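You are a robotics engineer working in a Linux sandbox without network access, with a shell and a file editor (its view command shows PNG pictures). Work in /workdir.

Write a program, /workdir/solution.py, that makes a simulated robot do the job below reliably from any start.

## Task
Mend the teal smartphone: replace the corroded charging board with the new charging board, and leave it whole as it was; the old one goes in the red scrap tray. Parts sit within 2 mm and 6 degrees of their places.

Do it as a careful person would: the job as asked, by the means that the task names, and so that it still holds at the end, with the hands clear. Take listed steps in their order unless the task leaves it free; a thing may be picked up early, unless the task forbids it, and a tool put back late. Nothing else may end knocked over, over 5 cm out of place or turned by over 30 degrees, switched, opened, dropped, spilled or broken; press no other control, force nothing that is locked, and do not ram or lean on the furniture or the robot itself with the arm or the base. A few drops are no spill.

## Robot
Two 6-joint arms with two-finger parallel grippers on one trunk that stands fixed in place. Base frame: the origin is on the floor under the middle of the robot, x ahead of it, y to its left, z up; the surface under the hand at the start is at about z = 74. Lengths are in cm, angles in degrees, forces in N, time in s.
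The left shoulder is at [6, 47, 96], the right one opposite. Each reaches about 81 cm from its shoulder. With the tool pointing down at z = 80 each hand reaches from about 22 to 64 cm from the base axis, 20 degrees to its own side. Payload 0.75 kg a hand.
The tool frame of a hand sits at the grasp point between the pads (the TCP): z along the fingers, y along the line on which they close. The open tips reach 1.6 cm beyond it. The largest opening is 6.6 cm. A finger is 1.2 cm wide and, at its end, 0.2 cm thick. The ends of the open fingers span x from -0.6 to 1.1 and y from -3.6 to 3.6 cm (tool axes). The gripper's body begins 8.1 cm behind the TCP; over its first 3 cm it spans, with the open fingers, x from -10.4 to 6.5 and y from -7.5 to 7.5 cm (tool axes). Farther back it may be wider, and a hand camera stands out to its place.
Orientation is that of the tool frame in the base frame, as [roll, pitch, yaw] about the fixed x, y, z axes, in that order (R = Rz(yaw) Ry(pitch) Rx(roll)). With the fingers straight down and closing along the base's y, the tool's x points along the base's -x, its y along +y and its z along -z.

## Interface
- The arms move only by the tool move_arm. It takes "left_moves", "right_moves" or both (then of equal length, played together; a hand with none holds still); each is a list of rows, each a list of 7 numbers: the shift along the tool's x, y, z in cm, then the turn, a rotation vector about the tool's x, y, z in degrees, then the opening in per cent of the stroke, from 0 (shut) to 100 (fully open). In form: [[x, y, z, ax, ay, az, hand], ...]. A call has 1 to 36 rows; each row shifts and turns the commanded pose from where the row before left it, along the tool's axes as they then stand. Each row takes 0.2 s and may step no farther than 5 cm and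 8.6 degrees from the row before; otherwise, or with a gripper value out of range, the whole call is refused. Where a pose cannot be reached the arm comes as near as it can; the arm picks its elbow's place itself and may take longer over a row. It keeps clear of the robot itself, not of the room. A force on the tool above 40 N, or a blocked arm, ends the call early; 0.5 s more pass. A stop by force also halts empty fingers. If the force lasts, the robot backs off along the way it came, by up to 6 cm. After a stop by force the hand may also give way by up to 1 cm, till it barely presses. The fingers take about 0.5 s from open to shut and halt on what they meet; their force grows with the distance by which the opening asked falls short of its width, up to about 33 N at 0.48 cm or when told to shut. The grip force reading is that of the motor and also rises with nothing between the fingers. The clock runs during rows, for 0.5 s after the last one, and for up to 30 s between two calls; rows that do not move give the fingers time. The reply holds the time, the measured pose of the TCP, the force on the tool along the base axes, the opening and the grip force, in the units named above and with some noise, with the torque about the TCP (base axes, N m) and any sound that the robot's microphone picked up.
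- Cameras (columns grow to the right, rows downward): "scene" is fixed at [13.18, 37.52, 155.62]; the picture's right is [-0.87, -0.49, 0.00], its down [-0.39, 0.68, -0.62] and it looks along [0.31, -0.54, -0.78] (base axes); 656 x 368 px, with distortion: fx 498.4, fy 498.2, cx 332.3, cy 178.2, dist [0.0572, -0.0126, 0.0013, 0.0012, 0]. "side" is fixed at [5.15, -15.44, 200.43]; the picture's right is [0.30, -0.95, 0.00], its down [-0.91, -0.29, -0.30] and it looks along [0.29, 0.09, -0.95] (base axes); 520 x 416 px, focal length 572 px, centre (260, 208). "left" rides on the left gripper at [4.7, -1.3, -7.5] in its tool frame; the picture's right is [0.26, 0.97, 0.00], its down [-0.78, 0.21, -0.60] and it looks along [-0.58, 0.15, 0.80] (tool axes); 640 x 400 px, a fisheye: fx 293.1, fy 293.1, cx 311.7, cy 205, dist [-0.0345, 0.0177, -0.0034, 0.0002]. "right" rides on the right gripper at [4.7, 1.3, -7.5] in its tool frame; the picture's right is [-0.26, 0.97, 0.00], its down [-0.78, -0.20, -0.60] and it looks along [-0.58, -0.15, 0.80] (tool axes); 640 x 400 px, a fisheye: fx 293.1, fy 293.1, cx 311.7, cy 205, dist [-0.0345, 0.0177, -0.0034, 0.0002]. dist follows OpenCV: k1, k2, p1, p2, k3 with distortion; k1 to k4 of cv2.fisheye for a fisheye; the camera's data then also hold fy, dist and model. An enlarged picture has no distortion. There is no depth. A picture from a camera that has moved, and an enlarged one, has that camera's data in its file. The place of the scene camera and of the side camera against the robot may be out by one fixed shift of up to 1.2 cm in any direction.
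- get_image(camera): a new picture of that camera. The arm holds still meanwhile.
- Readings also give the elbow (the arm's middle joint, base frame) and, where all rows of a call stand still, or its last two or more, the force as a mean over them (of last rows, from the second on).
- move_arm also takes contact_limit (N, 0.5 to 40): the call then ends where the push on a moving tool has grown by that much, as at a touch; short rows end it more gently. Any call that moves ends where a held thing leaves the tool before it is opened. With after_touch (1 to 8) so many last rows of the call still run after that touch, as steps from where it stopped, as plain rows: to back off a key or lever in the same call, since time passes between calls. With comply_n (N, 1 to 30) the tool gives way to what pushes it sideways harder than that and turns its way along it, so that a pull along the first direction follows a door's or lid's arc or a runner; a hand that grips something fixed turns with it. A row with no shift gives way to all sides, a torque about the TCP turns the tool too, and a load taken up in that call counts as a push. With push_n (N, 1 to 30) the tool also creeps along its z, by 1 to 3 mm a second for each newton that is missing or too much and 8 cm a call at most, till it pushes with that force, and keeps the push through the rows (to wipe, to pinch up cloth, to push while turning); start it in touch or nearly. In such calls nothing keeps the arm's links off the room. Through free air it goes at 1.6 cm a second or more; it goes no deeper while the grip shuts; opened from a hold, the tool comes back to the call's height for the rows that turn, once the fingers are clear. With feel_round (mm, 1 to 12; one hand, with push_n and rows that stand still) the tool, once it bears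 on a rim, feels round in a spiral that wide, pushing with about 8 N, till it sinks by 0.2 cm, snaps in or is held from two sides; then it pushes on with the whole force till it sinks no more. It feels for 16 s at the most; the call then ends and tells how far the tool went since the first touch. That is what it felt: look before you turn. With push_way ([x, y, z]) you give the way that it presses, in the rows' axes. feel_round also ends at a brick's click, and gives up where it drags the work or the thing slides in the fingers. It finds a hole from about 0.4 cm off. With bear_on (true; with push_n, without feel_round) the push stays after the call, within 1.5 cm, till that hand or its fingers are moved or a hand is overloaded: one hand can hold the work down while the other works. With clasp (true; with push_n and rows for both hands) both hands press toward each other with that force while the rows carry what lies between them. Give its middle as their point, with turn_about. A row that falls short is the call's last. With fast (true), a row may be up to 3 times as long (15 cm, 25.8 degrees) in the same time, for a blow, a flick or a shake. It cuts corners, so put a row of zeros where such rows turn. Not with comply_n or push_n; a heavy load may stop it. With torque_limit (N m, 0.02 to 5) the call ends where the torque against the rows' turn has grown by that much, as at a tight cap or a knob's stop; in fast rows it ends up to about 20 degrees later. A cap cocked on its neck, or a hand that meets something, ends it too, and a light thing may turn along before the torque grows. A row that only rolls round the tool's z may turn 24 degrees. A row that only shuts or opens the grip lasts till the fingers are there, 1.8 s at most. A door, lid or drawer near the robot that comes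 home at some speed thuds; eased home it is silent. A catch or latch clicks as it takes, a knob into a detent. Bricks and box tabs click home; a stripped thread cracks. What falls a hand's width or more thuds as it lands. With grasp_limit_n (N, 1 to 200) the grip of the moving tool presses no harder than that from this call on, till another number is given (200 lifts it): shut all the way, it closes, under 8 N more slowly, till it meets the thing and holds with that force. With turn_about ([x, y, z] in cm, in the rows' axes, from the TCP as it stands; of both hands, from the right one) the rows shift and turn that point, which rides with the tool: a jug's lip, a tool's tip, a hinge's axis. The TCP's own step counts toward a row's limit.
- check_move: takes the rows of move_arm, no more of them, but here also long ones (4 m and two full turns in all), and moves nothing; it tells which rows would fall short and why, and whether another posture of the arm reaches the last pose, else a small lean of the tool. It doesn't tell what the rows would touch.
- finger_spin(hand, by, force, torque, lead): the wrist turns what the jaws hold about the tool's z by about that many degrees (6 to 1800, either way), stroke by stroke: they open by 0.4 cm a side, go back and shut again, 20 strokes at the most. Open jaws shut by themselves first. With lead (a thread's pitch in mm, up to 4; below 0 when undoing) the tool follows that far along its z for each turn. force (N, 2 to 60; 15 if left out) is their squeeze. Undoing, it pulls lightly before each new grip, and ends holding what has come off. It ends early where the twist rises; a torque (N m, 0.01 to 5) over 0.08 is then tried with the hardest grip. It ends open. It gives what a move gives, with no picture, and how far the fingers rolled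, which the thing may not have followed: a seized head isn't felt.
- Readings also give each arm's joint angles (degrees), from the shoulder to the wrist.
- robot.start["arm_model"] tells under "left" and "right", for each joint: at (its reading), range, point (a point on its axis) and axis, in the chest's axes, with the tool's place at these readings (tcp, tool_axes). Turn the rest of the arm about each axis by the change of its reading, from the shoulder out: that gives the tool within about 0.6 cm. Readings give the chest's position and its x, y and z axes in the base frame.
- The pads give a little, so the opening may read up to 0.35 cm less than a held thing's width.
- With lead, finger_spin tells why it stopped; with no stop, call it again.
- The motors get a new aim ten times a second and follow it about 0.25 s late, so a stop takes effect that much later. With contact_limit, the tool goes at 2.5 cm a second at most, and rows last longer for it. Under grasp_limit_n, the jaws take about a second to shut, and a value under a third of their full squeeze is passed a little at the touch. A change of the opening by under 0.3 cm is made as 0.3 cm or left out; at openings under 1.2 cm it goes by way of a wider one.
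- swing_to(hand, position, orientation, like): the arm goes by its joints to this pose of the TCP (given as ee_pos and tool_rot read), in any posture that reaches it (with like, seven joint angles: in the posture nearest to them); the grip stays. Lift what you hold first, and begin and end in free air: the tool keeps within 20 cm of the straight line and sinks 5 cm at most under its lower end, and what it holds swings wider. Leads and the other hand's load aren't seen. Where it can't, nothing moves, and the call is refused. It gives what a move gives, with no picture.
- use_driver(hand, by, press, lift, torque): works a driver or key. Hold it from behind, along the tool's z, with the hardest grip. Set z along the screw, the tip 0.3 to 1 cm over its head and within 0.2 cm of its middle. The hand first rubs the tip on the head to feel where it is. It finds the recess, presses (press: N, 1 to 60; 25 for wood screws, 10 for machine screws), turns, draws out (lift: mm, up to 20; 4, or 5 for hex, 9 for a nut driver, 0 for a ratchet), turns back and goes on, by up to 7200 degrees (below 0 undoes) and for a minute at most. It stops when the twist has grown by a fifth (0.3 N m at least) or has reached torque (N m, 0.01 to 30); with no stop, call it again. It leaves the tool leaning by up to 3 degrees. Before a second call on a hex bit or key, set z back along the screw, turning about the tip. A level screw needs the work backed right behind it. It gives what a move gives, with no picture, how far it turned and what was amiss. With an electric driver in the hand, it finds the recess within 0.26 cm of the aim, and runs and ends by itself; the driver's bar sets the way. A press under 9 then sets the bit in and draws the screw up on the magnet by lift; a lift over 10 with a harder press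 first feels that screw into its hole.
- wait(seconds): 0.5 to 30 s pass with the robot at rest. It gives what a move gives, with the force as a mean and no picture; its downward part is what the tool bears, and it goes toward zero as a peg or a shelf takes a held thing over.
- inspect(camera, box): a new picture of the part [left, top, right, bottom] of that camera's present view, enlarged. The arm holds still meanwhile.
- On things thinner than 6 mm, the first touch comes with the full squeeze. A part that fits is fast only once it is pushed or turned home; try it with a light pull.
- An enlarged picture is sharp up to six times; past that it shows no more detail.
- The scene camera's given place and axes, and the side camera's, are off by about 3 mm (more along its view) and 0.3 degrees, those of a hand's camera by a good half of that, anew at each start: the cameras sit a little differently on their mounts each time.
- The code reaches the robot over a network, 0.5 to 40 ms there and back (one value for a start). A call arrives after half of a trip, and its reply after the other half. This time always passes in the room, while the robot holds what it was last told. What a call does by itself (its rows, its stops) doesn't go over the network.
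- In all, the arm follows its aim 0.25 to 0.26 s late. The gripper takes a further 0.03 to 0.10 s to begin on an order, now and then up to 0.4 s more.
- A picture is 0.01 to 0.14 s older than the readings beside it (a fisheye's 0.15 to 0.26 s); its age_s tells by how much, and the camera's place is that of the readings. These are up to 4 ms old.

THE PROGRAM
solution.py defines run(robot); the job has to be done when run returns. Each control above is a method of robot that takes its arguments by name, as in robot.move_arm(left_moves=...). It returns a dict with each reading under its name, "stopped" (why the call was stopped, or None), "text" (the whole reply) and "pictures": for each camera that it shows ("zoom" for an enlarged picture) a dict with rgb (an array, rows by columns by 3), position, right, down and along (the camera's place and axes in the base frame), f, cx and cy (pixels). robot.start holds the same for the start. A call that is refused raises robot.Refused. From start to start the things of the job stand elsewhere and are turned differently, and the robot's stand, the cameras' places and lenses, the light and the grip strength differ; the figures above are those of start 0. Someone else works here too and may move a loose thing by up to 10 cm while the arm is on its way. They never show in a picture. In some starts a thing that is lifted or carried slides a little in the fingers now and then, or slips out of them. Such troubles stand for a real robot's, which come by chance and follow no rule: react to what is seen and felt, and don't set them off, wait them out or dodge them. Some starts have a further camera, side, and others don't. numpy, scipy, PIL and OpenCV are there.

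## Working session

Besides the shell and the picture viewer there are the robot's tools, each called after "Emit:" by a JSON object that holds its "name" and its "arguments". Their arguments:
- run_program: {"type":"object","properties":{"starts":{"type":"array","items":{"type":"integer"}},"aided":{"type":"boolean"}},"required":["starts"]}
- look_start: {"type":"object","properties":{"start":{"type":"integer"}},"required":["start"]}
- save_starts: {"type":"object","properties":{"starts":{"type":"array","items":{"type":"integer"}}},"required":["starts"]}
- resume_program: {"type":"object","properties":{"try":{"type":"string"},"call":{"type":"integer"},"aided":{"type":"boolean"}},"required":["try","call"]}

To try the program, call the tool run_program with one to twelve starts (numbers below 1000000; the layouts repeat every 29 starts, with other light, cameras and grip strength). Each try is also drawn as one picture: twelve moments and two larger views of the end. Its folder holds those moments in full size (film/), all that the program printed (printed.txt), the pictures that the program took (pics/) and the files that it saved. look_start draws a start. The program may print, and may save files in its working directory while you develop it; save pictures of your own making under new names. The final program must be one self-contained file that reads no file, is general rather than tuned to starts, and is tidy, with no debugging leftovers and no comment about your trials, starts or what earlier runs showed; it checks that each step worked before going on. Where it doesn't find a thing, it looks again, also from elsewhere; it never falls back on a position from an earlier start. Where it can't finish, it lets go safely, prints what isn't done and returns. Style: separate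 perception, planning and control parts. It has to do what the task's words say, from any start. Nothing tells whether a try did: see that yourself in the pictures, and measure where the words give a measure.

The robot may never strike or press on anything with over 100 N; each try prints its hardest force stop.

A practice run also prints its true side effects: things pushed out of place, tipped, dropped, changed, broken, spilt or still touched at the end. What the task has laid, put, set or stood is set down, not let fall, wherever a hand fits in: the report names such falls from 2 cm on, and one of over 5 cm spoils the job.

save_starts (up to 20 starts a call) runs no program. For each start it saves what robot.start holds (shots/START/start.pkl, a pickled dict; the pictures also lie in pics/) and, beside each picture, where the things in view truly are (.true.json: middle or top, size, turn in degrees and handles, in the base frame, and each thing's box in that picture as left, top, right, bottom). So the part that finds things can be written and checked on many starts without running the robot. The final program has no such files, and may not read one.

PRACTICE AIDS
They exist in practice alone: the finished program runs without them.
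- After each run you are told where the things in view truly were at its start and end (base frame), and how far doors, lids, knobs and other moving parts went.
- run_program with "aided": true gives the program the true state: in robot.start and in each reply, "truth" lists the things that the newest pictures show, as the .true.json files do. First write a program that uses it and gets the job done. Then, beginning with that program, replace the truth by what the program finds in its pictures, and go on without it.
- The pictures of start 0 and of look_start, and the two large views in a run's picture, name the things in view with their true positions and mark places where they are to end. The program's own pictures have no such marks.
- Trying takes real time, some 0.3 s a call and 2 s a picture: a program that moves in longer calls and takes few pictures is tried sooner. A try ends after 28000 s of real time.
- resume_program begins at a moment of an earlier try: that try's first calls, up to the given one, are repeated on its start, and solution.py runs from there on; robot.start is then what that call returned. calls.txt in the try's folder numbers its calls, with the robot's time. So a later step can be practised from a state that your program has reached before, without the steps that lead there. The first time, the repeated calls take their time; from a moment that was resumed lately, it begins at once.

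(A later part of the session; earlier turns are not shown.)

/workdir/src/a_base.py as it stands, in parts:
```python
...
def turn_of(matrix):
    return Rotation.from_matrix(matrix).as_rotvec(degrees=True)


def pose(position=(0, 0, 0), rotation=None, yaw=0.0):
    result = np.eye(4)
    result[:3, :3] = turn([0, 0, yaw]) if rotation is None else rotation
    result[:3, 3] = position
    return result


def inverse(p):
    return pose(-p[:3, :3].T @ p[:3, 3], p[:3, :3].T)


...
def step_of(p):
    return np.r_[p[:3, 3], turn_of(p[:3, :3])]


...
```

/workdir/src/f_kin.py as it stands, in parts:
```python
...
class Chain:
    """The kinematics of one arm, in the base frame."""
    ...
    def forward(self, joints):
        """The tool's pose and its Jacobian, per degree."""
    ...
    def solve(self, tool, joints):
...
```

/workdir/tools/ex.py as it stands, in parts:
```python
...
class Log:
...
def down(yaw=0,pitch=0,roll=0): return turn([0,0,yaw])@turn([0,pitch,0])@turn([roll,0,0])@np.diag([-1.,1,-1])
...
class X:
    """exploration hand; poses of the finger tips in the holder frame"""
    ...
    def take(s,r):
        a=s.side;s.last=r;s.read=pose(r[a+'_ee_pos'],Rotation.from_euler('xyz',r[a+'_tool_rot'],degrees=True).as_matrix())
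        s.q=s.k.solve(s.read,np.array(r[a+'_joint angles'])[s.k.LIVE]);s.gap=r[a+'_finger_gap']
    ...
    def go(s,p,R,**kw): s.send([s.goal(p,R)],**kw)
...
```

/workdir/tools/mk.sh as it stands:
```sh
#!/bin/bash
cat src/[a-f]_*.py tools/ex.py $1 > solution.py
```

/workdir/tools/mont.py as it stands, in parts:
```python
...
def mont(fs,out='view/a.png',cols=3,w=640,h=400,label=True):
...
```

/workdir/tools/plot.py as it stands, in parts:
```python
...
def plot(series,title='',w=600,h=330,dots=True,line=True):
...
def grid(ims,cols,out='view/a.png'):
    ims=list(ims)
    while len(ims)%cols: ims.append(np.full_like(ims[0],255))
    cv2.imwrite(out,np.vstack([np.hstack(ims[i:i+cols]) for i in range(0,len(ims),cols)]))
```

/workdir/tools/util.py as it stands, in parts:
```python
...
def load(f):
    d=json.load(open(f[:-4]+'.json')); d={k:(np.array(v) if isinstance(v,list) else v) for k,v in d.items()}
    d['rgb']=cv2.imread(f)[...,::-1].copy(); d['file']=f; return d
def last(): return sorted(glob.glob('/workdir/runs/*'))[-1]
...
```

```bash
cd /workdir; ls runs/010_start8 runs/010_start8/pics | head -80; cat runs/010_start8/calls.txt | tail -30; cat runs/010_start8/printed.txt | tail -30; cat tools/util.py tools/mont.py
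```

```text
runs/010_start8:
calls.txt
film
film.png
h.pkl
log.pkl
pics
printed.txt
solution.py

runs/010_start8/pics:
000_left.json
000_left.png
000_right.json
000_right.png
000_scene.json
000_scene.png
000_side.json
000_side.png
003_zoom.json
003_zoom.png
006_zoom.json
006_zoom.png
008_zoom.json
008_zoom.png
018_zoom.json
018_zoom.png
028_zoom.json
028_zoom.png
038_zoom.json
038_zoom.png
041_zoom.json
041_zoom.png
064_zoom.json
064_zoom.png
066_zoom.json
066_zoom.png
069_zoom.json
069_zoom.png
070_zoom.json
070_zoom.png
071_zoom.json
071_zoom.png
072_zoom.json
072_zoom.png
075_zoom.json
075_zoom.png
076_zoom.json
076_zoom.png
077_zoom.json
077_zoom.png
078_zoom.json
078_zoom.png
080_zoom.json
080_zoom.png
081_zoom.json
081_zoom.png
082_zoom.json
082_zoom.png
083_zoom.json
083_zoom.png
086_zoom.json
086_zoom.png
087_zoom.json
087_zoom.png
088_zoom.json
088_zoom.png
089_zoom.json
089_zoom.png
50 38.1 s move_arm
51 38.8 s move_arm
52 39.5 s move_arm
53 40.2 s move_arm
54 41.0 s move_arm
55 43.1 s move_arm
56 43.1 s inspect
57 43.8 s move_arm
58 43.8 s inspect
59 44.6 s move_arm
60 46.9 s move_arm
61 46.9 s inspect
62 47.0 s inspect
63 47.0 s inspect
64 47.1 s inspect
65 49.6 s move_arm
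66 49.6 s inspect
67 49.8 s inspect
68 49.8 s inspect
69 49.8 s inspect
70 53.8 s move_arm
71 53.8 s inspect
72 53.9 s inspect
73 53.9 s inspect
74 54.0 s inspect
75 56.5 s move_arm
76 56.5 s inspect
77 56.7 s inspect
78 56.7 s inspect
79 56.7 s inspect
25 look 0.94 815 change [ 0.026  0.106 -0.093  0.205 -0.162  0.195]
33 settle 7 tip [ 0.028 -0.059  0.68 ] rot [-0.1  0.  -0. ] err [ 0.028 -0.059 -0.07 ] off [ 0.  -0.6  0.3  0.7 -0.4 -0.1] F [0.4, -1.1, -0.3] gap 6.59 0.1
34 look 0.94 779 change [-0.018  0.011 -0.001 -0.014  0.038 -0.113]
  !! None ['heard: pop']
35 grip tip [0.053 0.029 0.816] rot [ 0.  -0.  -0.1] err None off [ 0.  -0.5  0.4  0.7 -0.5 -0.1] F [8.4, 6.8, 3.2] gap 5.7 33.2
36 look 0.61 729 change [-0.016  0.003  0.006  0.012 -0.113 -0.015]
37 lift tip [0.027 0.029 0.822] rot [-0.1 -0.1 -0.1] err None off [-0.  -1.   0.4  0.7  0.  -0.2] F [18.8, 13.4, -1.4] gap 5.7 33.2
38 lift tip [-0.03  -0.053  0.816] rot [-0.2  0.1 -0.2] err None off [-0.  -1.5  0.2  0.7  0.4 -0.1] F [10.1, 7.7, -6.4] gap 5.7 33.2
39 lift tip [-0.072 -0.07   0.946] rot [-0.3  0.1 -0.3] err None off [-0.1 -1.8  0.   0.8  0.8 -0.3] F [5.8, 4.3, -8.5] gap 5.7 33.1
40 lift tip [-0.352 -0.236  1.204] rot [-0.7  0.9 -0.2] err None off [-0.  -2.  -0.   0.6  0.3 -0.1] F [4.2, 2.9, -8.5] gap 5.7 33.0
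41 lift tip [-0.404 -0.309  1.518] rot [-0.9  1.1 -0.2] err None off [-0.  -2.2 -0.   0.7  0.2 -0.1] F [-1.8, -1.1, -8.8] gap 5.7 33.1
42 lift tip [-0.446 -0.317  1.919] rot [-1.   1.3 -0.2] err None off [-0.1 -2.4  0.   0.7  0.  -0.1] F [-2.6, -2.3, -8.4] gap 5.7 32.7
43 lift tip [-0.389 -0.261  2.597] rot [-0.9  1.1 -0.2] err None off [-0.1 -2.1 -0.   0.7  0.1 -0.2] F [2.6, 2.6, -9.1] gap 5.7 33.2
44 lift tip [-0.471 -0.288  2.988] rot [-1.   1.3 -0.2] err None off [-0.1 -2.2 -0.1  0.7  0.  -0.1] F [-3.5, -0.8, -9.0] gap 5.7 33.4
49 settle 2 tip [-16.031 -10.     -0.066] rot [ 0.1 -0.3  0.1] err [-0.031 -0.     0.034] off [ 0.3  0.9 -0.   1.3  0.4 -0.8] F [4.0, 0.9, 5.6] gap 5.7 33.1
53 settle 3 tip [-15.973  -9.94   -1.036] rot [ 0.  -0.   0.1] err [0.027 0.06  0.064] off [-0.1  1.  -0.4  1.1 -0.3 -0.9] F [-12.3, -9.3, 11.8] gap 5.7 32.7
54 set tip [-15.942  -9.933  -1.086] rot [ 0.  -0.   0.2] err None off [-0.1  1.5 -0.4  1.1 -0.9 -0.8] F [-13.6, -8.1, 19.5] gap 5.73 32.8
   T new charging board [-5.8 12.5 -0.1] [5.0, 1.8, 0.5] -90.0 0 [-0.3  0.2]
   T smartphone frame [0.  0.  0.6] [5.8, 12.6, 1.1] -90.0 0 [0.  1.1]
   T teal back cover [-15.8 -10.2  -0.9] [5.8, 12.6, 1.0] -89.0 0 [-1.4 -0.5]
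61 look 0.85 900 change [ 0.069 -0.278 -0.04  -0.867 -0.109 -0.405]
66 look 0.81 900 change [-0.036  0.191  0.004  0.081  0.131  0.482]
71 look 0.66 900 change [ 0.115 -0.091  0.034  0.887 -0.196 -0.1  ]
76 look 0.79 900 change [-0.009  0.117  0.131  0.459  0.046  0.289]
   T new charging board [-5.8 12.5 -0.1] [5.0, 1.8, 0.5] -90.0 0 [-0.3  0.2]
   T white battery [-0.9  0.   0.6] [4.4, 5.6, 0.5] -90.0 0 [0.4 0.9]
   T charging coil [-0.8 -0.1  0.8] [5.0, 4.0, 0.6] -90.0 0 [0.6 1.1]
   T smartphone frame [0.  0.  0.6] [5.8, 12.6, 1.1] -90.0 0 [0.  1.1]
   T amber link cable [-1.  -0.8  0.5] [1.4, 7.9, 0.5] -90.0 0 [0.3 0.8]
   T teal back cover [-15.8 -10.2  -0.9] [5.8, 12.6, 1.0] -89.0 0 [-1.4 -0.5]
import sys,glob,json,os; sys.path.insert(0,'/workdir/tools')
import numpy as np,cv2,pickle
from lib1 import project,rv,logR,rpy
from mont import mont
np.set_printoptions(precision=3,suppress=True,linewidth=200)
def load(f):
    d=json.load(open(f[:-4]+'.json')); d={k:(np.array(v) if isinstance(v,list) else v) for k,v in d.items()}
    d['rgb']=cv2.imread(f)[...,::-1].copy(); d['file']=f; return d
def last(): return sorted(glob.glob('/workdir/runs/*'))[-1]
def rect(pic,c,z,xr,yr,s=60,grid=1.0,gain=1.0,T=None):
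    """top view; x (phone long axis) to the right, y up"""
    xs=np.arange(xr[0],xr[1],1/s);ys=np.arange(yr[1],yr[0],-1/s)
    X,Y=np.meshgrid(xs,ys);P=np.c_[X.ravel()+c[0],Y.ravel()+c[1],np.full(X.size,z)]
    if T is not None: P=P@T[:3,:3].T+T[:3,3]
    u=project(pic,P).astype(np.float32).reshape(*X.shape,2)
    im=cv2.remap(pic['rgb'],u[...,0],u[...,1],cv2.INTER_CUBIC)[...,::-1].copy()
    if gain!=1: im=(255*(im/255.)**(1/gain)).astype(np.uint8)
    if grid:
        o=im.copy()
        for x in np.arange(np.ceil(xr[0]/grid)*grid,xr[1],grid):
            k=int(round((x-xr[0])*s)); cv2.line(o,(k,0),(k,im.shape[0]),(0,255,255),1)
        for y in np.arange(np.ceil(yr[0]/grid)*grid,yr[1],grid):
            k=int(round((yr[1]-y)*s)); cv2.line(o,(0,k),(im.shape[1],k),(0,255,255),1)
        im=cv2.addWeighted(im,0.75,o,0.25,0)
        for x in np.arange(np.ceil(xr[0]/grid)*grid,xr[1],grid): cv2.putText(im,f'{x:.3g}' if abs(x)>1e-6 else '0',(int(round((x-xr[0])*s))+1,10),0,0.38,(0,255,255))
        for y in np.arange(np.ceil(yr[0]/grid)*grid,yr[1],grid): cv2.putText(im,f'{y:.3g}' if abs(y)>1e-6 else '0',(0,int(round((yr[1]-y)*s))-2),0,0.38,(0,255,255))
    return im
import sys,cv2,glob,numpy as np,os
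def mont(fs,out='view/a.png',cols=3,w=640,h=400,label=True):
    ims=[]
    for f in fs:
        i=cv2.imread(f) if isinstance(f,str) else f
        s=min(w/i.shape[1],h/i.shape[0]); i=cv2.resize(i,None,fx=s,fy=s,interpolation=cv2.INTER_AREA if s<1 else cv2.INTER_CUBIC)
        o=np.zeros((h,w,3),np.uint8); o[:i.shape[0],:i.shape[1]]=i[:h,:w]
        if label and isinstance(f,str): cv2.putText(o,os.path.basename(f)[:-4],(3,14),0,0.5,(0,255,255),1)
        ims.append(o)
    while len(ims)%cols: ims.append(np.zeros_like(ims[0]))
    cv2.imwrite(out,np.vstack([np.hstack(ims[i:i+cols]) for i in range(0,len(ims),cols)]))
if __name__=='__main__':
    cols=int(sys.argv[1]); fs=[]
    for a in sys.argv[2:]: fs+=sorted(glob.glob(a))
    mont(fs,cols=cols)
```

View /workdir/start0/pics/000_scene.png

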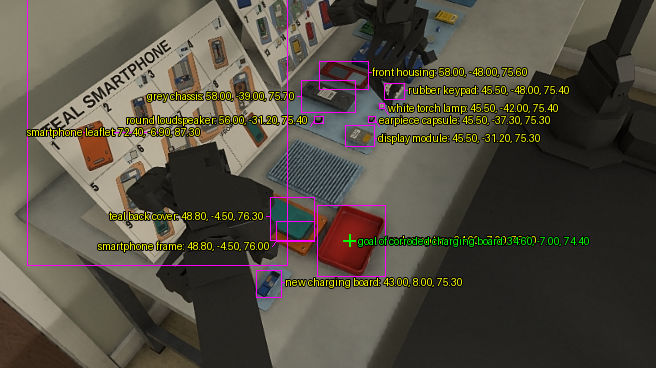

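```bash
cd /workdir; python3 -c "
import sys;sys.path.insert(0,'tools')
from mont import mont
d='runs/010_start8/pics/'
mont([d+f'{i:03d}_zoom.png' for i in (69,70,71,76,81,87)],cols=3,w=640,h=640)"
```

```text
(no output)
```

View /workdir/view/a.png

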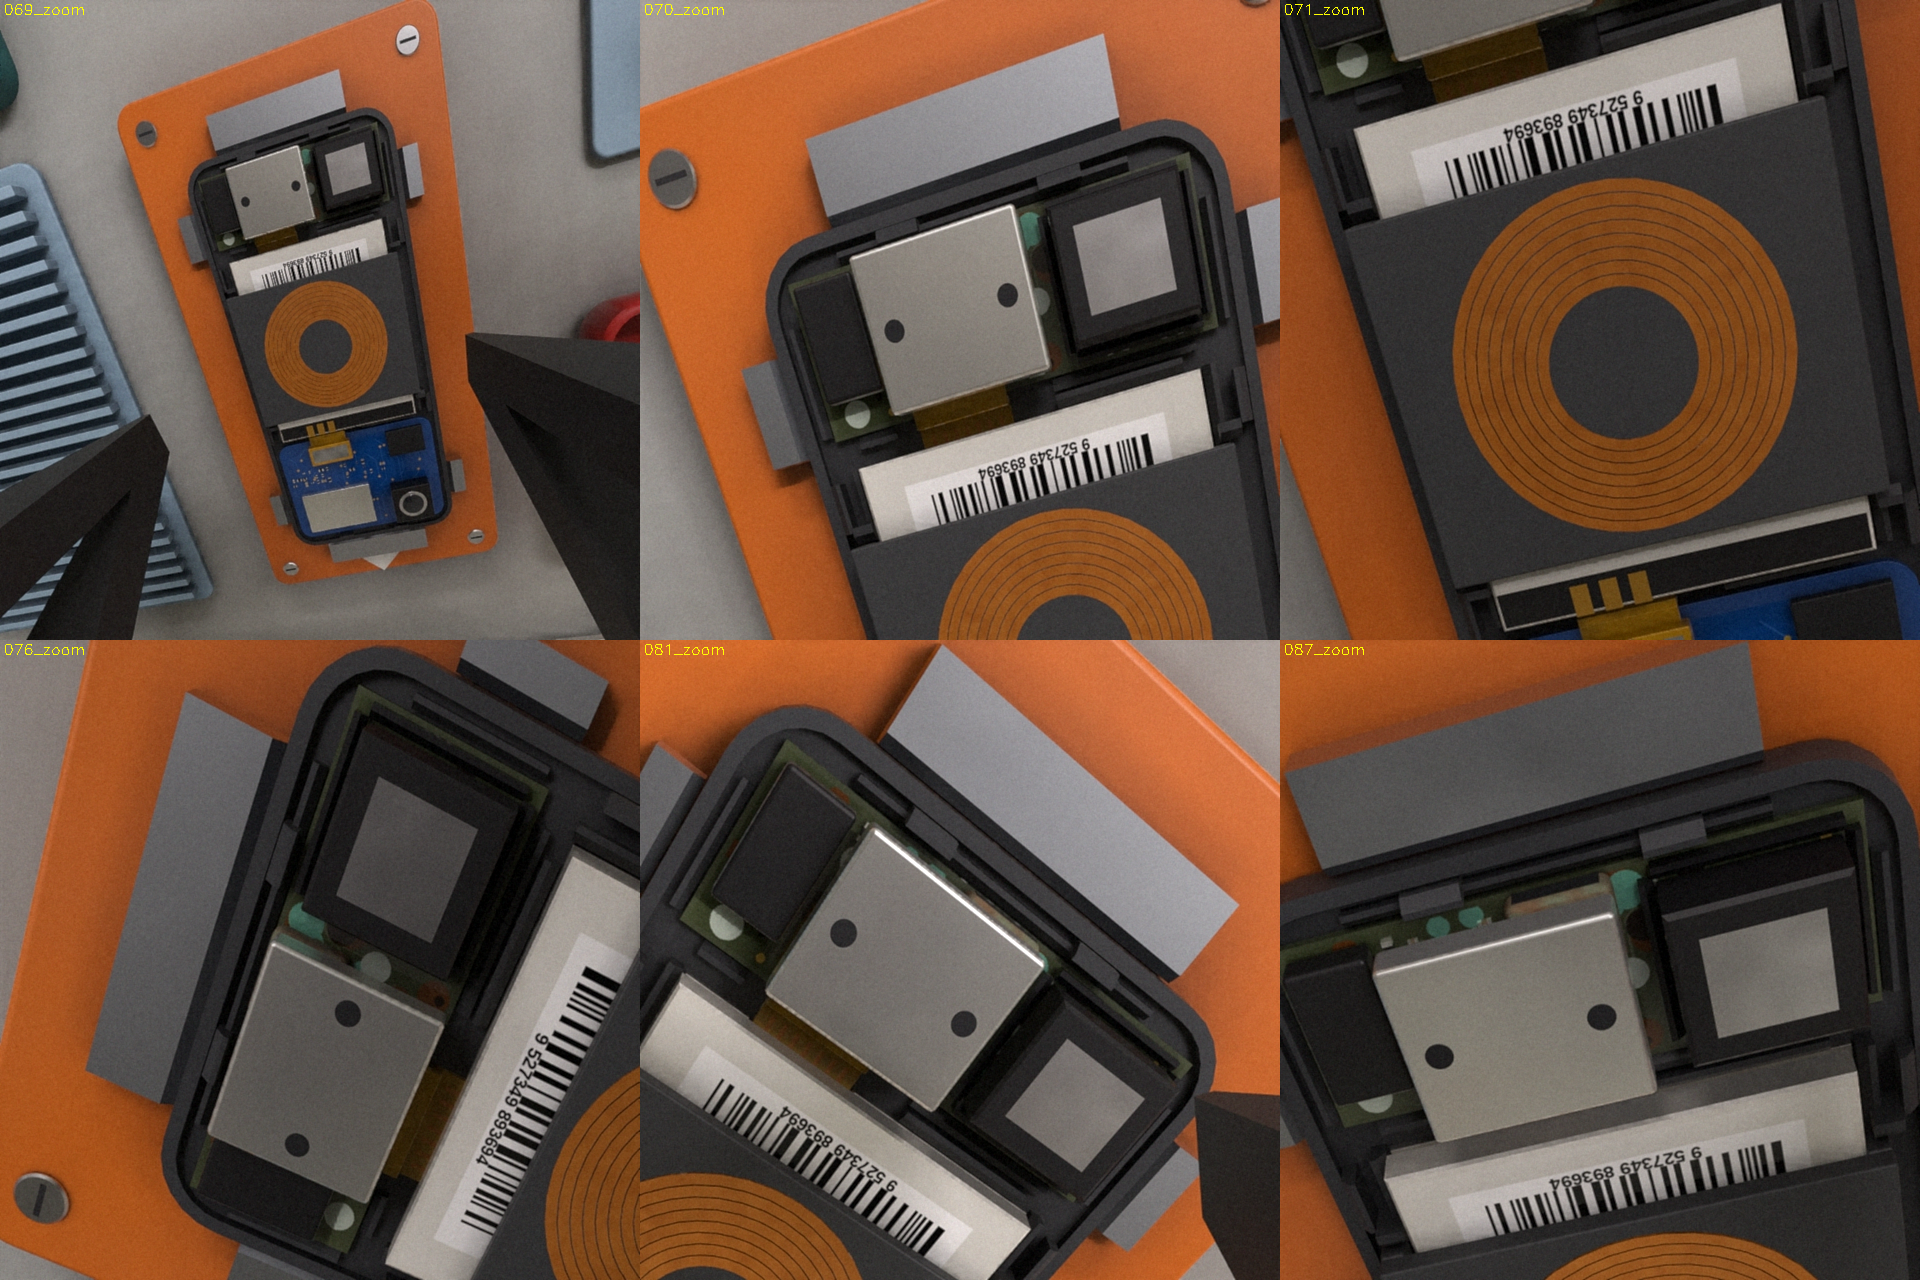

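```bash
cd /workdir; cat > /tmp/c1.py <<'EOF'
def run(robot):
    robot=Log(robot)
    h=X(robot,'right',pose([48.8,-14.5,75.4]))
    h.go([-4,0,8],down(),hold=2)
    data=[]
    def cmd(qs,hold=0):
        rows=[]
        for qa in qs:
            nx=h.k.forward(qa)[0];rows.append([*map(float,step_of(inverse(h.aim)@nx)),100]);h.aim=nx
        rows+=[[0,0,0,0,0,0,100]]*hold
        h.take(robot.move_arm(right_moves=rows))
    qa=h.k.solve(h.aim,h.q)
    qa[1]=h.q[1]-0.7;cmd([qa],2)
    for detour in (0,1):
        for j in (0,2,4,1):
            st=0.06 if j!=4 else 0.12
            seq=[st]*20+[-st]*30+[st]*10
            if j==1: seq=[0.9]+[st]*20+[-2.2]+[-st]*24+[1.54]
            for d in seq:
                qa=qa.copy();qa[j]+=d
                if detour:
                    qd=qa.copy();qd[1]+=0.6*np.sign(h.q[1]-0.7-qa[1]+1e-9);cmd([qd,qa])
                else: cmd([qa])
                data.append((detour,j,qa.copy(),h.q.copy(),h.read.copy(),h.last['right_force'],h.last['right_ft_torque']))
    pickle.dump(data,open('data.pkl','wb'))
    print(h.last['text'])
EOF
tools/mk.sh /tmp/c1.py; cat tools/plot.py
```

```text
import numpy as np,cv2
COL=[(255,0,0),(0,150,0),(0,0,255),(200,150,0),(200,0,200),(0,150,200),(0,0,0),(120,120,120)]
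def plot(series,title='',w=600,h=330,dots=True,line=True):
    im=np.full((h,w,3),255,np.uint8)
    X=np.concatenate([np.asarray(s[0],float) for s in series]);Y=np.concatenate([np.asarray(s[1],float) for s in series])
    x0,x1,y0,y1=np.nanmin(X),np.nanmax(X),np.nanmin(Y),np.nanmax(Y)
    if x1==x0:x1+=1
    if y1==y0:y1+=1
    fx=lambda x:50+(x-x0)/(x1-x0)*(w-60); fy=lambda y:h-22-(y-y0)/(y1-y0)*(h-44)
    def ticks(a,b):
        s=10**np.floor(np.log10((b-a)/4)); s*=min([k for k in(1,2,5,10) if (b-a)/(s*k)<=9]); return np.arange(np.ceil(a/s)*s,b+1e-9,s)
    for t in ticks(x0,x1): cv2.line(im,(int(fx(t)),20),(int(fx(t)),h-22),(225,225,225)); cv2.putText(im,f'{t:.4g}' if abs(t)>1e-9 else '0',(int(fx(t))-10,h-6),0,0.38,(0,0,0))
    for t in ticks(y0,y1): cv2.line(im,(50,int(fy(t))),(w-10,int(fy(t))),(225,225,225)); cv2.putText(im,f'{t:.4g}' if abs(t)>1e-9 else '0',(2,int(fy(t))+4),0,0.38,(0,0,0))
    for i,s in enumerate(series):
        P=np.c_[fx(np.asarray(s[0],float)),fy(np.asarray(s[1],float))]; P=P[np.isfinite(P).all(1)].astype(np.int32)
        if line: cv2.polylines(im,[P],False,COL[i%8],1,cv2.LINE_AA)
        if dots:
            for p in P: cv2.circle(im,tuple(map(int,p)),2,COL[i%8],-1)
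    cv2.putText(im,title,(55,14),0,0.45,(0,0,0))
    return im
def grid(ims,cols,out='view/a.png'):
    ims=list(ims)
    while len(ims)%cols: ims.append(np.full_like(ims[0],255))
    cv2.imwrite(out,np.vstack([np.hstack(ims[i:i+cols]) for i in range(0,len(ims),cols)]))
```

Emit:
{"name": "run_program", "arguments": {"starts": [8], "aided": true}}

```text
start 8: the program ran to its end; ended at 372 s after 456 calls; force stops 0; side effects: none; picture: runs/011_start8/film.png
truly, at the start (base frame, cm): new charging board middle [43.0, -2.0, 75.3], turned -90.0 degrees; smartphone frame middle [48.8, -14.5, 76.0], turned -90.0 degrees; teal back cover middle [48.8, -14.5, 76.3], turned -90.0 degrees; scrap top [53.5, -0.5, 74.4], turned -90.0 degrees; display module middle [45.5, -41.2, 75.3], turned -90.0 degrees; round loudspeaker middle [56.0, -41.2, 75.4], turned -90.0 degrees; earpiece capsule middle [45.5, -47.3, 75.3], turned -90.0 degrees; white torch lamp middle [45.5, -52.0, 75.4], turned -90.0 degrees; grey chassis middle [58.0, -49.0, 75.7], turned -90.0 degrees; rubber keypad middle [45.5, -58.0, 75.4], turned -90.0 degrees; front housing middle [58.0, -58.0, 75.6], turned -90.0 degrees; smartphone leaflet middle [72.3, -15.0, 87.3], turned -93.0 degrees; red scrap tray middle [53.5, -0.5, 75.1], turned -90.0 degrees
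truly, at the end (base frame, cm): new charging board middle [43.0, -2.0, 75.3], turned -90.0 degrees; smartphone frame middle [48.8, -14.5, 76.0], turned -90.0 degrees; teal back cover middle [48.8, -14.5, 76.3], turned -90.0 degrees; scrap top [53.5, -0.5, 74.4], turned -90.0 degrees; red scrap tray middle [53.5, -0.5, 75.1], turned -90.0 degrees; smartphone leaflet middle [72.3, -15.0, 87.3], turned -93.0 degrees; display module middle [45.5, -41.2, 75.3], turned -90.0 degrees; round loudspeaker middle [56.0, -41.2, 75.4], turned -90.0 degrees; earpiece capsule middle [45.5, -47.3, 75.3], turned -90.0 degrees; grey chassis middle [58.0, -49.0, 75.7], turned -90.0 degrees; white torch lamp middle [45.5, -52.0, 75.4], turned -90.0 degrees; rubber keypad middle [45.5, -58.0, 75.4], turned -90.0 degrees
time_s: 371.7
left_ee_pos: [28.61, 4.7, 104.68]
left_tool_rot: [179.5, -0.6, 179.9]
left_force: [0.2, 0.1, 0.0]
left_ft_torque: [0.0, 0.0, -0.02]
left_finger_gap: 6.59
left_grip_force: 0.1
left_joint angles: [61.8, 26.1, 0.0, 55.6, 0.3, 99.1, 61.6]
left_elbow: [14.8, 30.71, 120.29]
right_ee_pos: [45.56, -15.14, 85.59]
right_tool_rot: [179.6, 1.2, -179.9]
right_force: [-6.2, -4.2, -1.1]
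right_ft_torque: [0.0, 0.05, -0.02]
right_finger_gap: 6.59
right_grip_force: 0.1
right_joint angles: [39.0, 36.1, 0.0, 75.7, -0.4, 67.0, 39.0]
right_elbow: [23.5, -32.8, 116.72]
right joints allow a turn about the tool's z of: [130.0, -210.0]
chest position: [0.01, -0.0, 95.99]
chest axes: [[1.0, 0.0, 0.0], [0.0, 1.0, 0.0], [0.0, 0.0, 1.0]]
```

```bash
cd /workdir; cat > /tmp/p.py <<'EOF'
import sys;sys.path.insert(0,'tools')
from plot import *
import pickle
D=pickle.load(open('runs/011_start8/data.pkl','rb'))
ims=[]
for det in (0,1):
  for j in (0,2,4,1):
    d=[x for x in D if x[0]==det and x[1]==j]
    qa=np.array([x[2] for x in d]);q=np.array([x[3] for x in d]);n=np.arange(len(d))
    ims.append(plot([(n,qa[:,j]-q[0,j]),(n,q[:,j]-q[0,j])]+[(n,q[:,k]-q[0,k]) for k in range(6) if k!=j],f'detour {det} joint {j}',w=480,h=420))
grid(ims,4)
EOF
python3 /tmp/p.py
```

```text
(no output)
```

View /workdir/view/a.png

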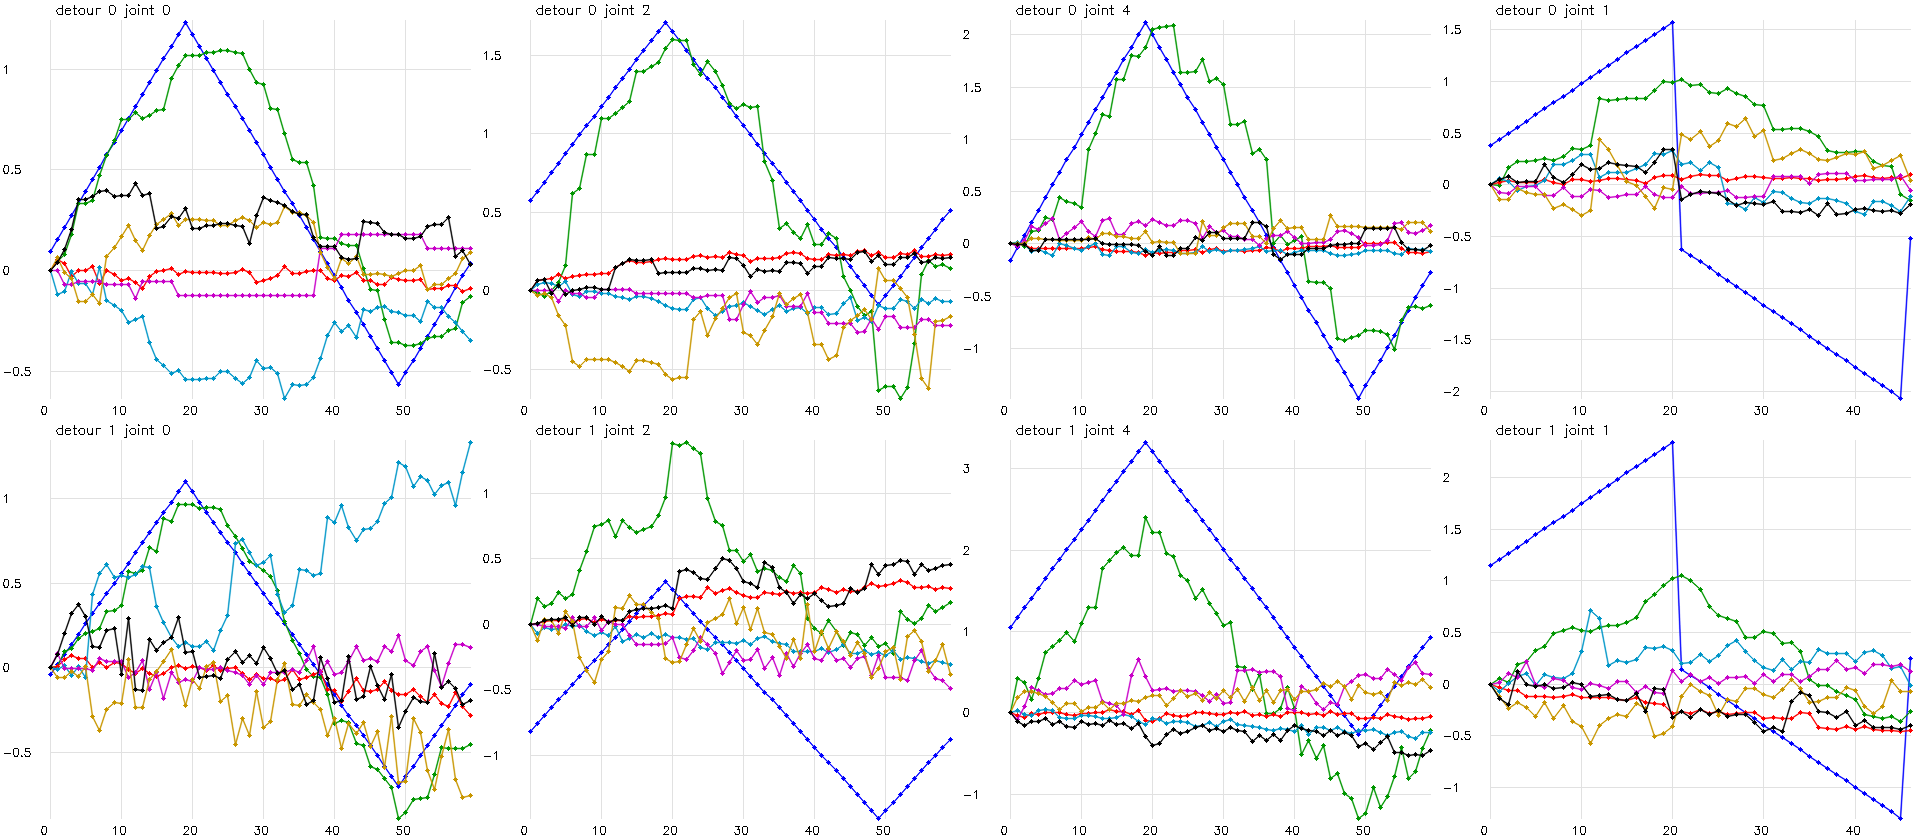

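```bash
cd /workdir; cat > /tmp/p.py <<'EOF'
exec(open('tools/dv.py').read())
from plot import *
D=pickle.load(open('runs/011_start8/data.pkl','rb'))
st=pickle.load(open('shots/8/start.pkl','rb'));k=Chain(st,'right')
qa=np.array([x[2] for x in D]);q=np.array([x[3] for x in D]);n=np.arange(len(D))
tau=[]
for x in D:
    T,J=k.forward(x[3]);tau.append(-(np.degrees(J[:3]).T@np.array(x[5])/100+J[3:].T@np.array(x[6])))
tau=np.array(tau)
ims=[]
for j in range(6):
    ims.append(plot([(n,qa[:,j]-q[:,j]),(n,q[:,j]-q[0,j]),(n,tau[:,j])],f'joint {j}: offset, q, tau',w=960,h=400,dots=False))
grid(ims,2)
EOF
python3 /tmp/p.py
```

```text
(no output)
```

View /workdir/view/a.png

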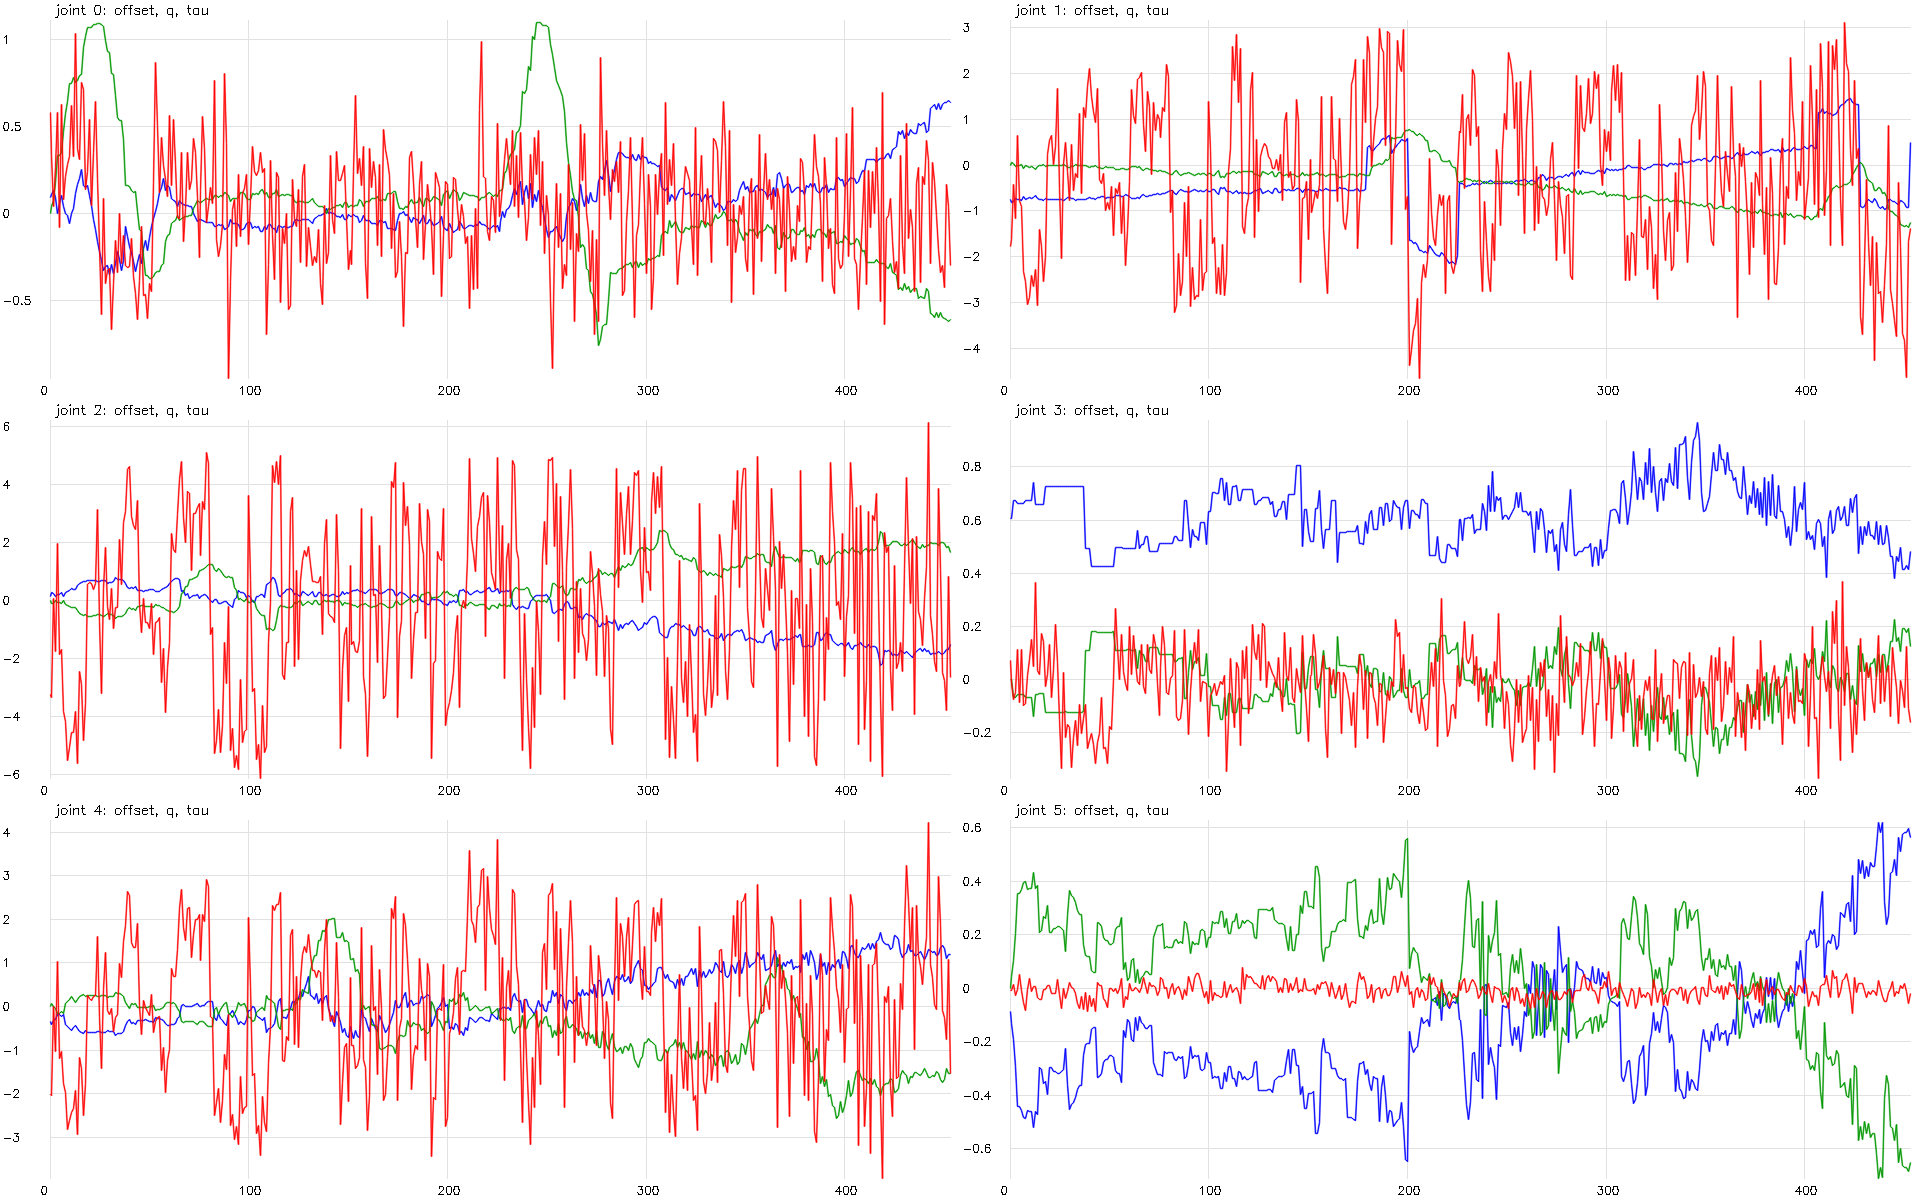

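```bash
cd /workdir; cat > /tmp/c2.py <<'EOF'
def run(robot):
    robot=Log(robot)
    h=X(robot,'right',pose([48.8,-14.5,75.4]))
    h.go([-4,0,8],down(),hold=2)
    data=[]
    def cmd(tag,rows,**k):
        h.take(robot.move_arm(right_moves=[[*r,100] for r in rows],**k))
        data.append((tag,h.q.copy(),h.read.copy(),h.last['right_force'],h.last['right_ft_torque'],h.last['time_s']))
    Z=[0]*6
    for i in range(20): cmd('zero',[Z])
    for i in range(20): cmd('tiny',[[0,0.002*(-1)**i,0,0,0,0]])
    for i in range(20): cmd('roll',[[0,0,0,0,0,0.5*(-1)**i]])
    for i in range(20): cmd('y.05',[[0,0.05*(-1)**i,0,0,0,0]])
    for i in range(30): cmd('yramp',[[0,0.03,0,0,0,0]])
    for i in range(30): cmd('yramp3',[[0,0.01,0,0,0,0]]*3)
    for i in range(30): cmd('yrampH',[[0,0.03,0,0,0,0],Z,Z,Z])
    for i in range(20): cmd('zero',[Z]*4)
    for i in range(30): cmd('yrampC',[[0,0.03,0,0,0,0]],contact_limit=40)
    for i in range(30): cmd('yrampF',[[0,0.03,0,0,0,0]],fast=True)
    pickle.dump(data,open('data.pkl','wb'))
    print(h.last['text'])
EOF
tools/mk.sh /tmp/c2.py
```

```text
(no output)
```

Emit:
{"name": "run_program", "arguments": {"starts": [8], "aided": true}}

```text
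start 8: the program ran to its end; ended at 221 s after 251 calls; force stops 0; side effects: none; picture: runs/012_start8/film.png
truly, at the start (base frame, cm): new charging board middle [43.0, -2.0, 75.3], turned -90.0 degrees; smartphone frame middle [48.8, -14.5, 76.0], turned -90.0 degrees; teal back cover middle [48.8, -14.5, 76.3], turned -90.0 degrees; scrap top [53.5, -0.5, 74.4], turned -90.0 degrees; display module middle [45.5, -41.2, 75.3], turned -90.0 degrees; round loudspeaker middle [56.0, -41.2, 75.4], turned -90.0 degrees; earpiece capsule middle [45.5, -47.3, 75.3], turned -90.0 degrees; white torch lamp middle [45.5, -52.0, 75.4], turned -90.0 degrees; grey chassis middle [58.0, -49.0, 75.7], turned -90.0 degrees; rubber keypad middle [45.5, -58.0, 75.4], turned -90.0 degrees; front housing middle [58.0, -58.0, 75.6], turned -90.0 degrees; smartphone leaflet middle [72.3, -15.0, 87.3], turned -93.0 degrees; red scrap tray middle [53.5, -0.5, 75.1], turned -90.0 degrees
truly, at the end (base frame, cm): new charging board middle [43.0, -2.0, 75.3], turned -90.0 degrees; smartphone frame middle [48.8, -14.5, 76.0], turned -90.0 degrees; teal back cover middle [48.8, -14.5, 76.3], turned -90.0 degrees; scrap top [53.5, -0.5, 74.4], turned -90.0 degrees; red scrap tray middle [53.5, -0.5, 75.1], turned -90.0 degrees; smartphone leaflet middle [72.3, -15.0, 87.3], turned -93.0 degrees; display module middle [45.5, -41.2, 75.3], turned -90.0 degrees; round loudspeaker middle [56.0, -41.2, 75.4], turned -90.0 degrees; earpiece capsule middle [45.5, -47.3, 75.3], turned -90.0 degrees; grey chassis middle [58.0, -49.0, 75.7], turned -90.0 degrees; white torch lamp middle [45.5, -52.0, 75.4], turned -90.0 degrees
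time_s: 220.6
left_ee_pos: [28.61, 4.7, 104.68]
left_tool_rot: [179.5, -0.6, 179.9]
left_force: [-0.4, 0.0, 0.1]
left_ft_torque: [0.0, 0.02, 0.02]
left_finger_gap: 6.59
left_grip_force: 0.0
left_joint angles: [61.8, 26.1, 0.0, 55.6, 0.3, 99.1, 61.7]
left_elbow: [14.8, 30.71, 120.29]
right_ee_pos: [45.45, -10.22, 85.16]
right_tool_rot: [-179.5, 0.4, -179.8]
right_force: [-18.4, -18.0, -1.4]
right_ft_torque: [0.26, -0.29, 0.05]
right_finger_gap: 6.59
right_grip_force: 0.1
right_joint angles: [43.2, 44.0, 0.0, 62.0, -0.7, 74.0, 43.2]
right_elbow: [24.3, -29.81, 113.39]
right joints allow a turn about the tool's z of: [130.0, -210.0]
chest position: [0.01, -0.0, 95.99]
chest axes: [[1.0, 0.0, 0.0], [0.0, 1.0, 0.0], [0.0, 0.0, 1.0]]
```

```bash
cd /workdir; cat > /tmp/p.py <<'EOF'
exec(open('tools/dv.py').read())
from plot import *
D=pickle.load(open(last()+'/data.pkl','rb'))
st=pickle.load(open('shots/8/start.pkl','rb'));k=Chain(st,'right')
q=np.array([x[1] for x in D]);n=np.arange(len(D));P=np.array([x[2][:3,3] for x in D]);F=np.array([x[3] for x in D]);M=np.array([x[4] for x in D])
R=np.array([turn_of(x[2][:3,:3]@D[0][2][:3,:3].T) for x in D])
ims=[plot([(n,q[:,j]-q[0,j]) for j in range(6)],'q',w=960,h=400),plot([(n,P[:,j]-P[0,j]) for j in range(3)],'P',w=960,h=400),plot([(n,F[:,j]) for j in range(3)],'F',w=960,h=400),plot([(n,M[:,j]) for j in range(3)],'M',w=960,h=400),plot([(n,R[:,j]) for j in range(3)],'R',w=960,h=400),plot([(n[1:],np.diff([x[5] for x in D]))],'dt',w=960,h=400)]
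grid(ims,2)
EOF
python3 /tmp/p.py
```

```text
(no output)
```

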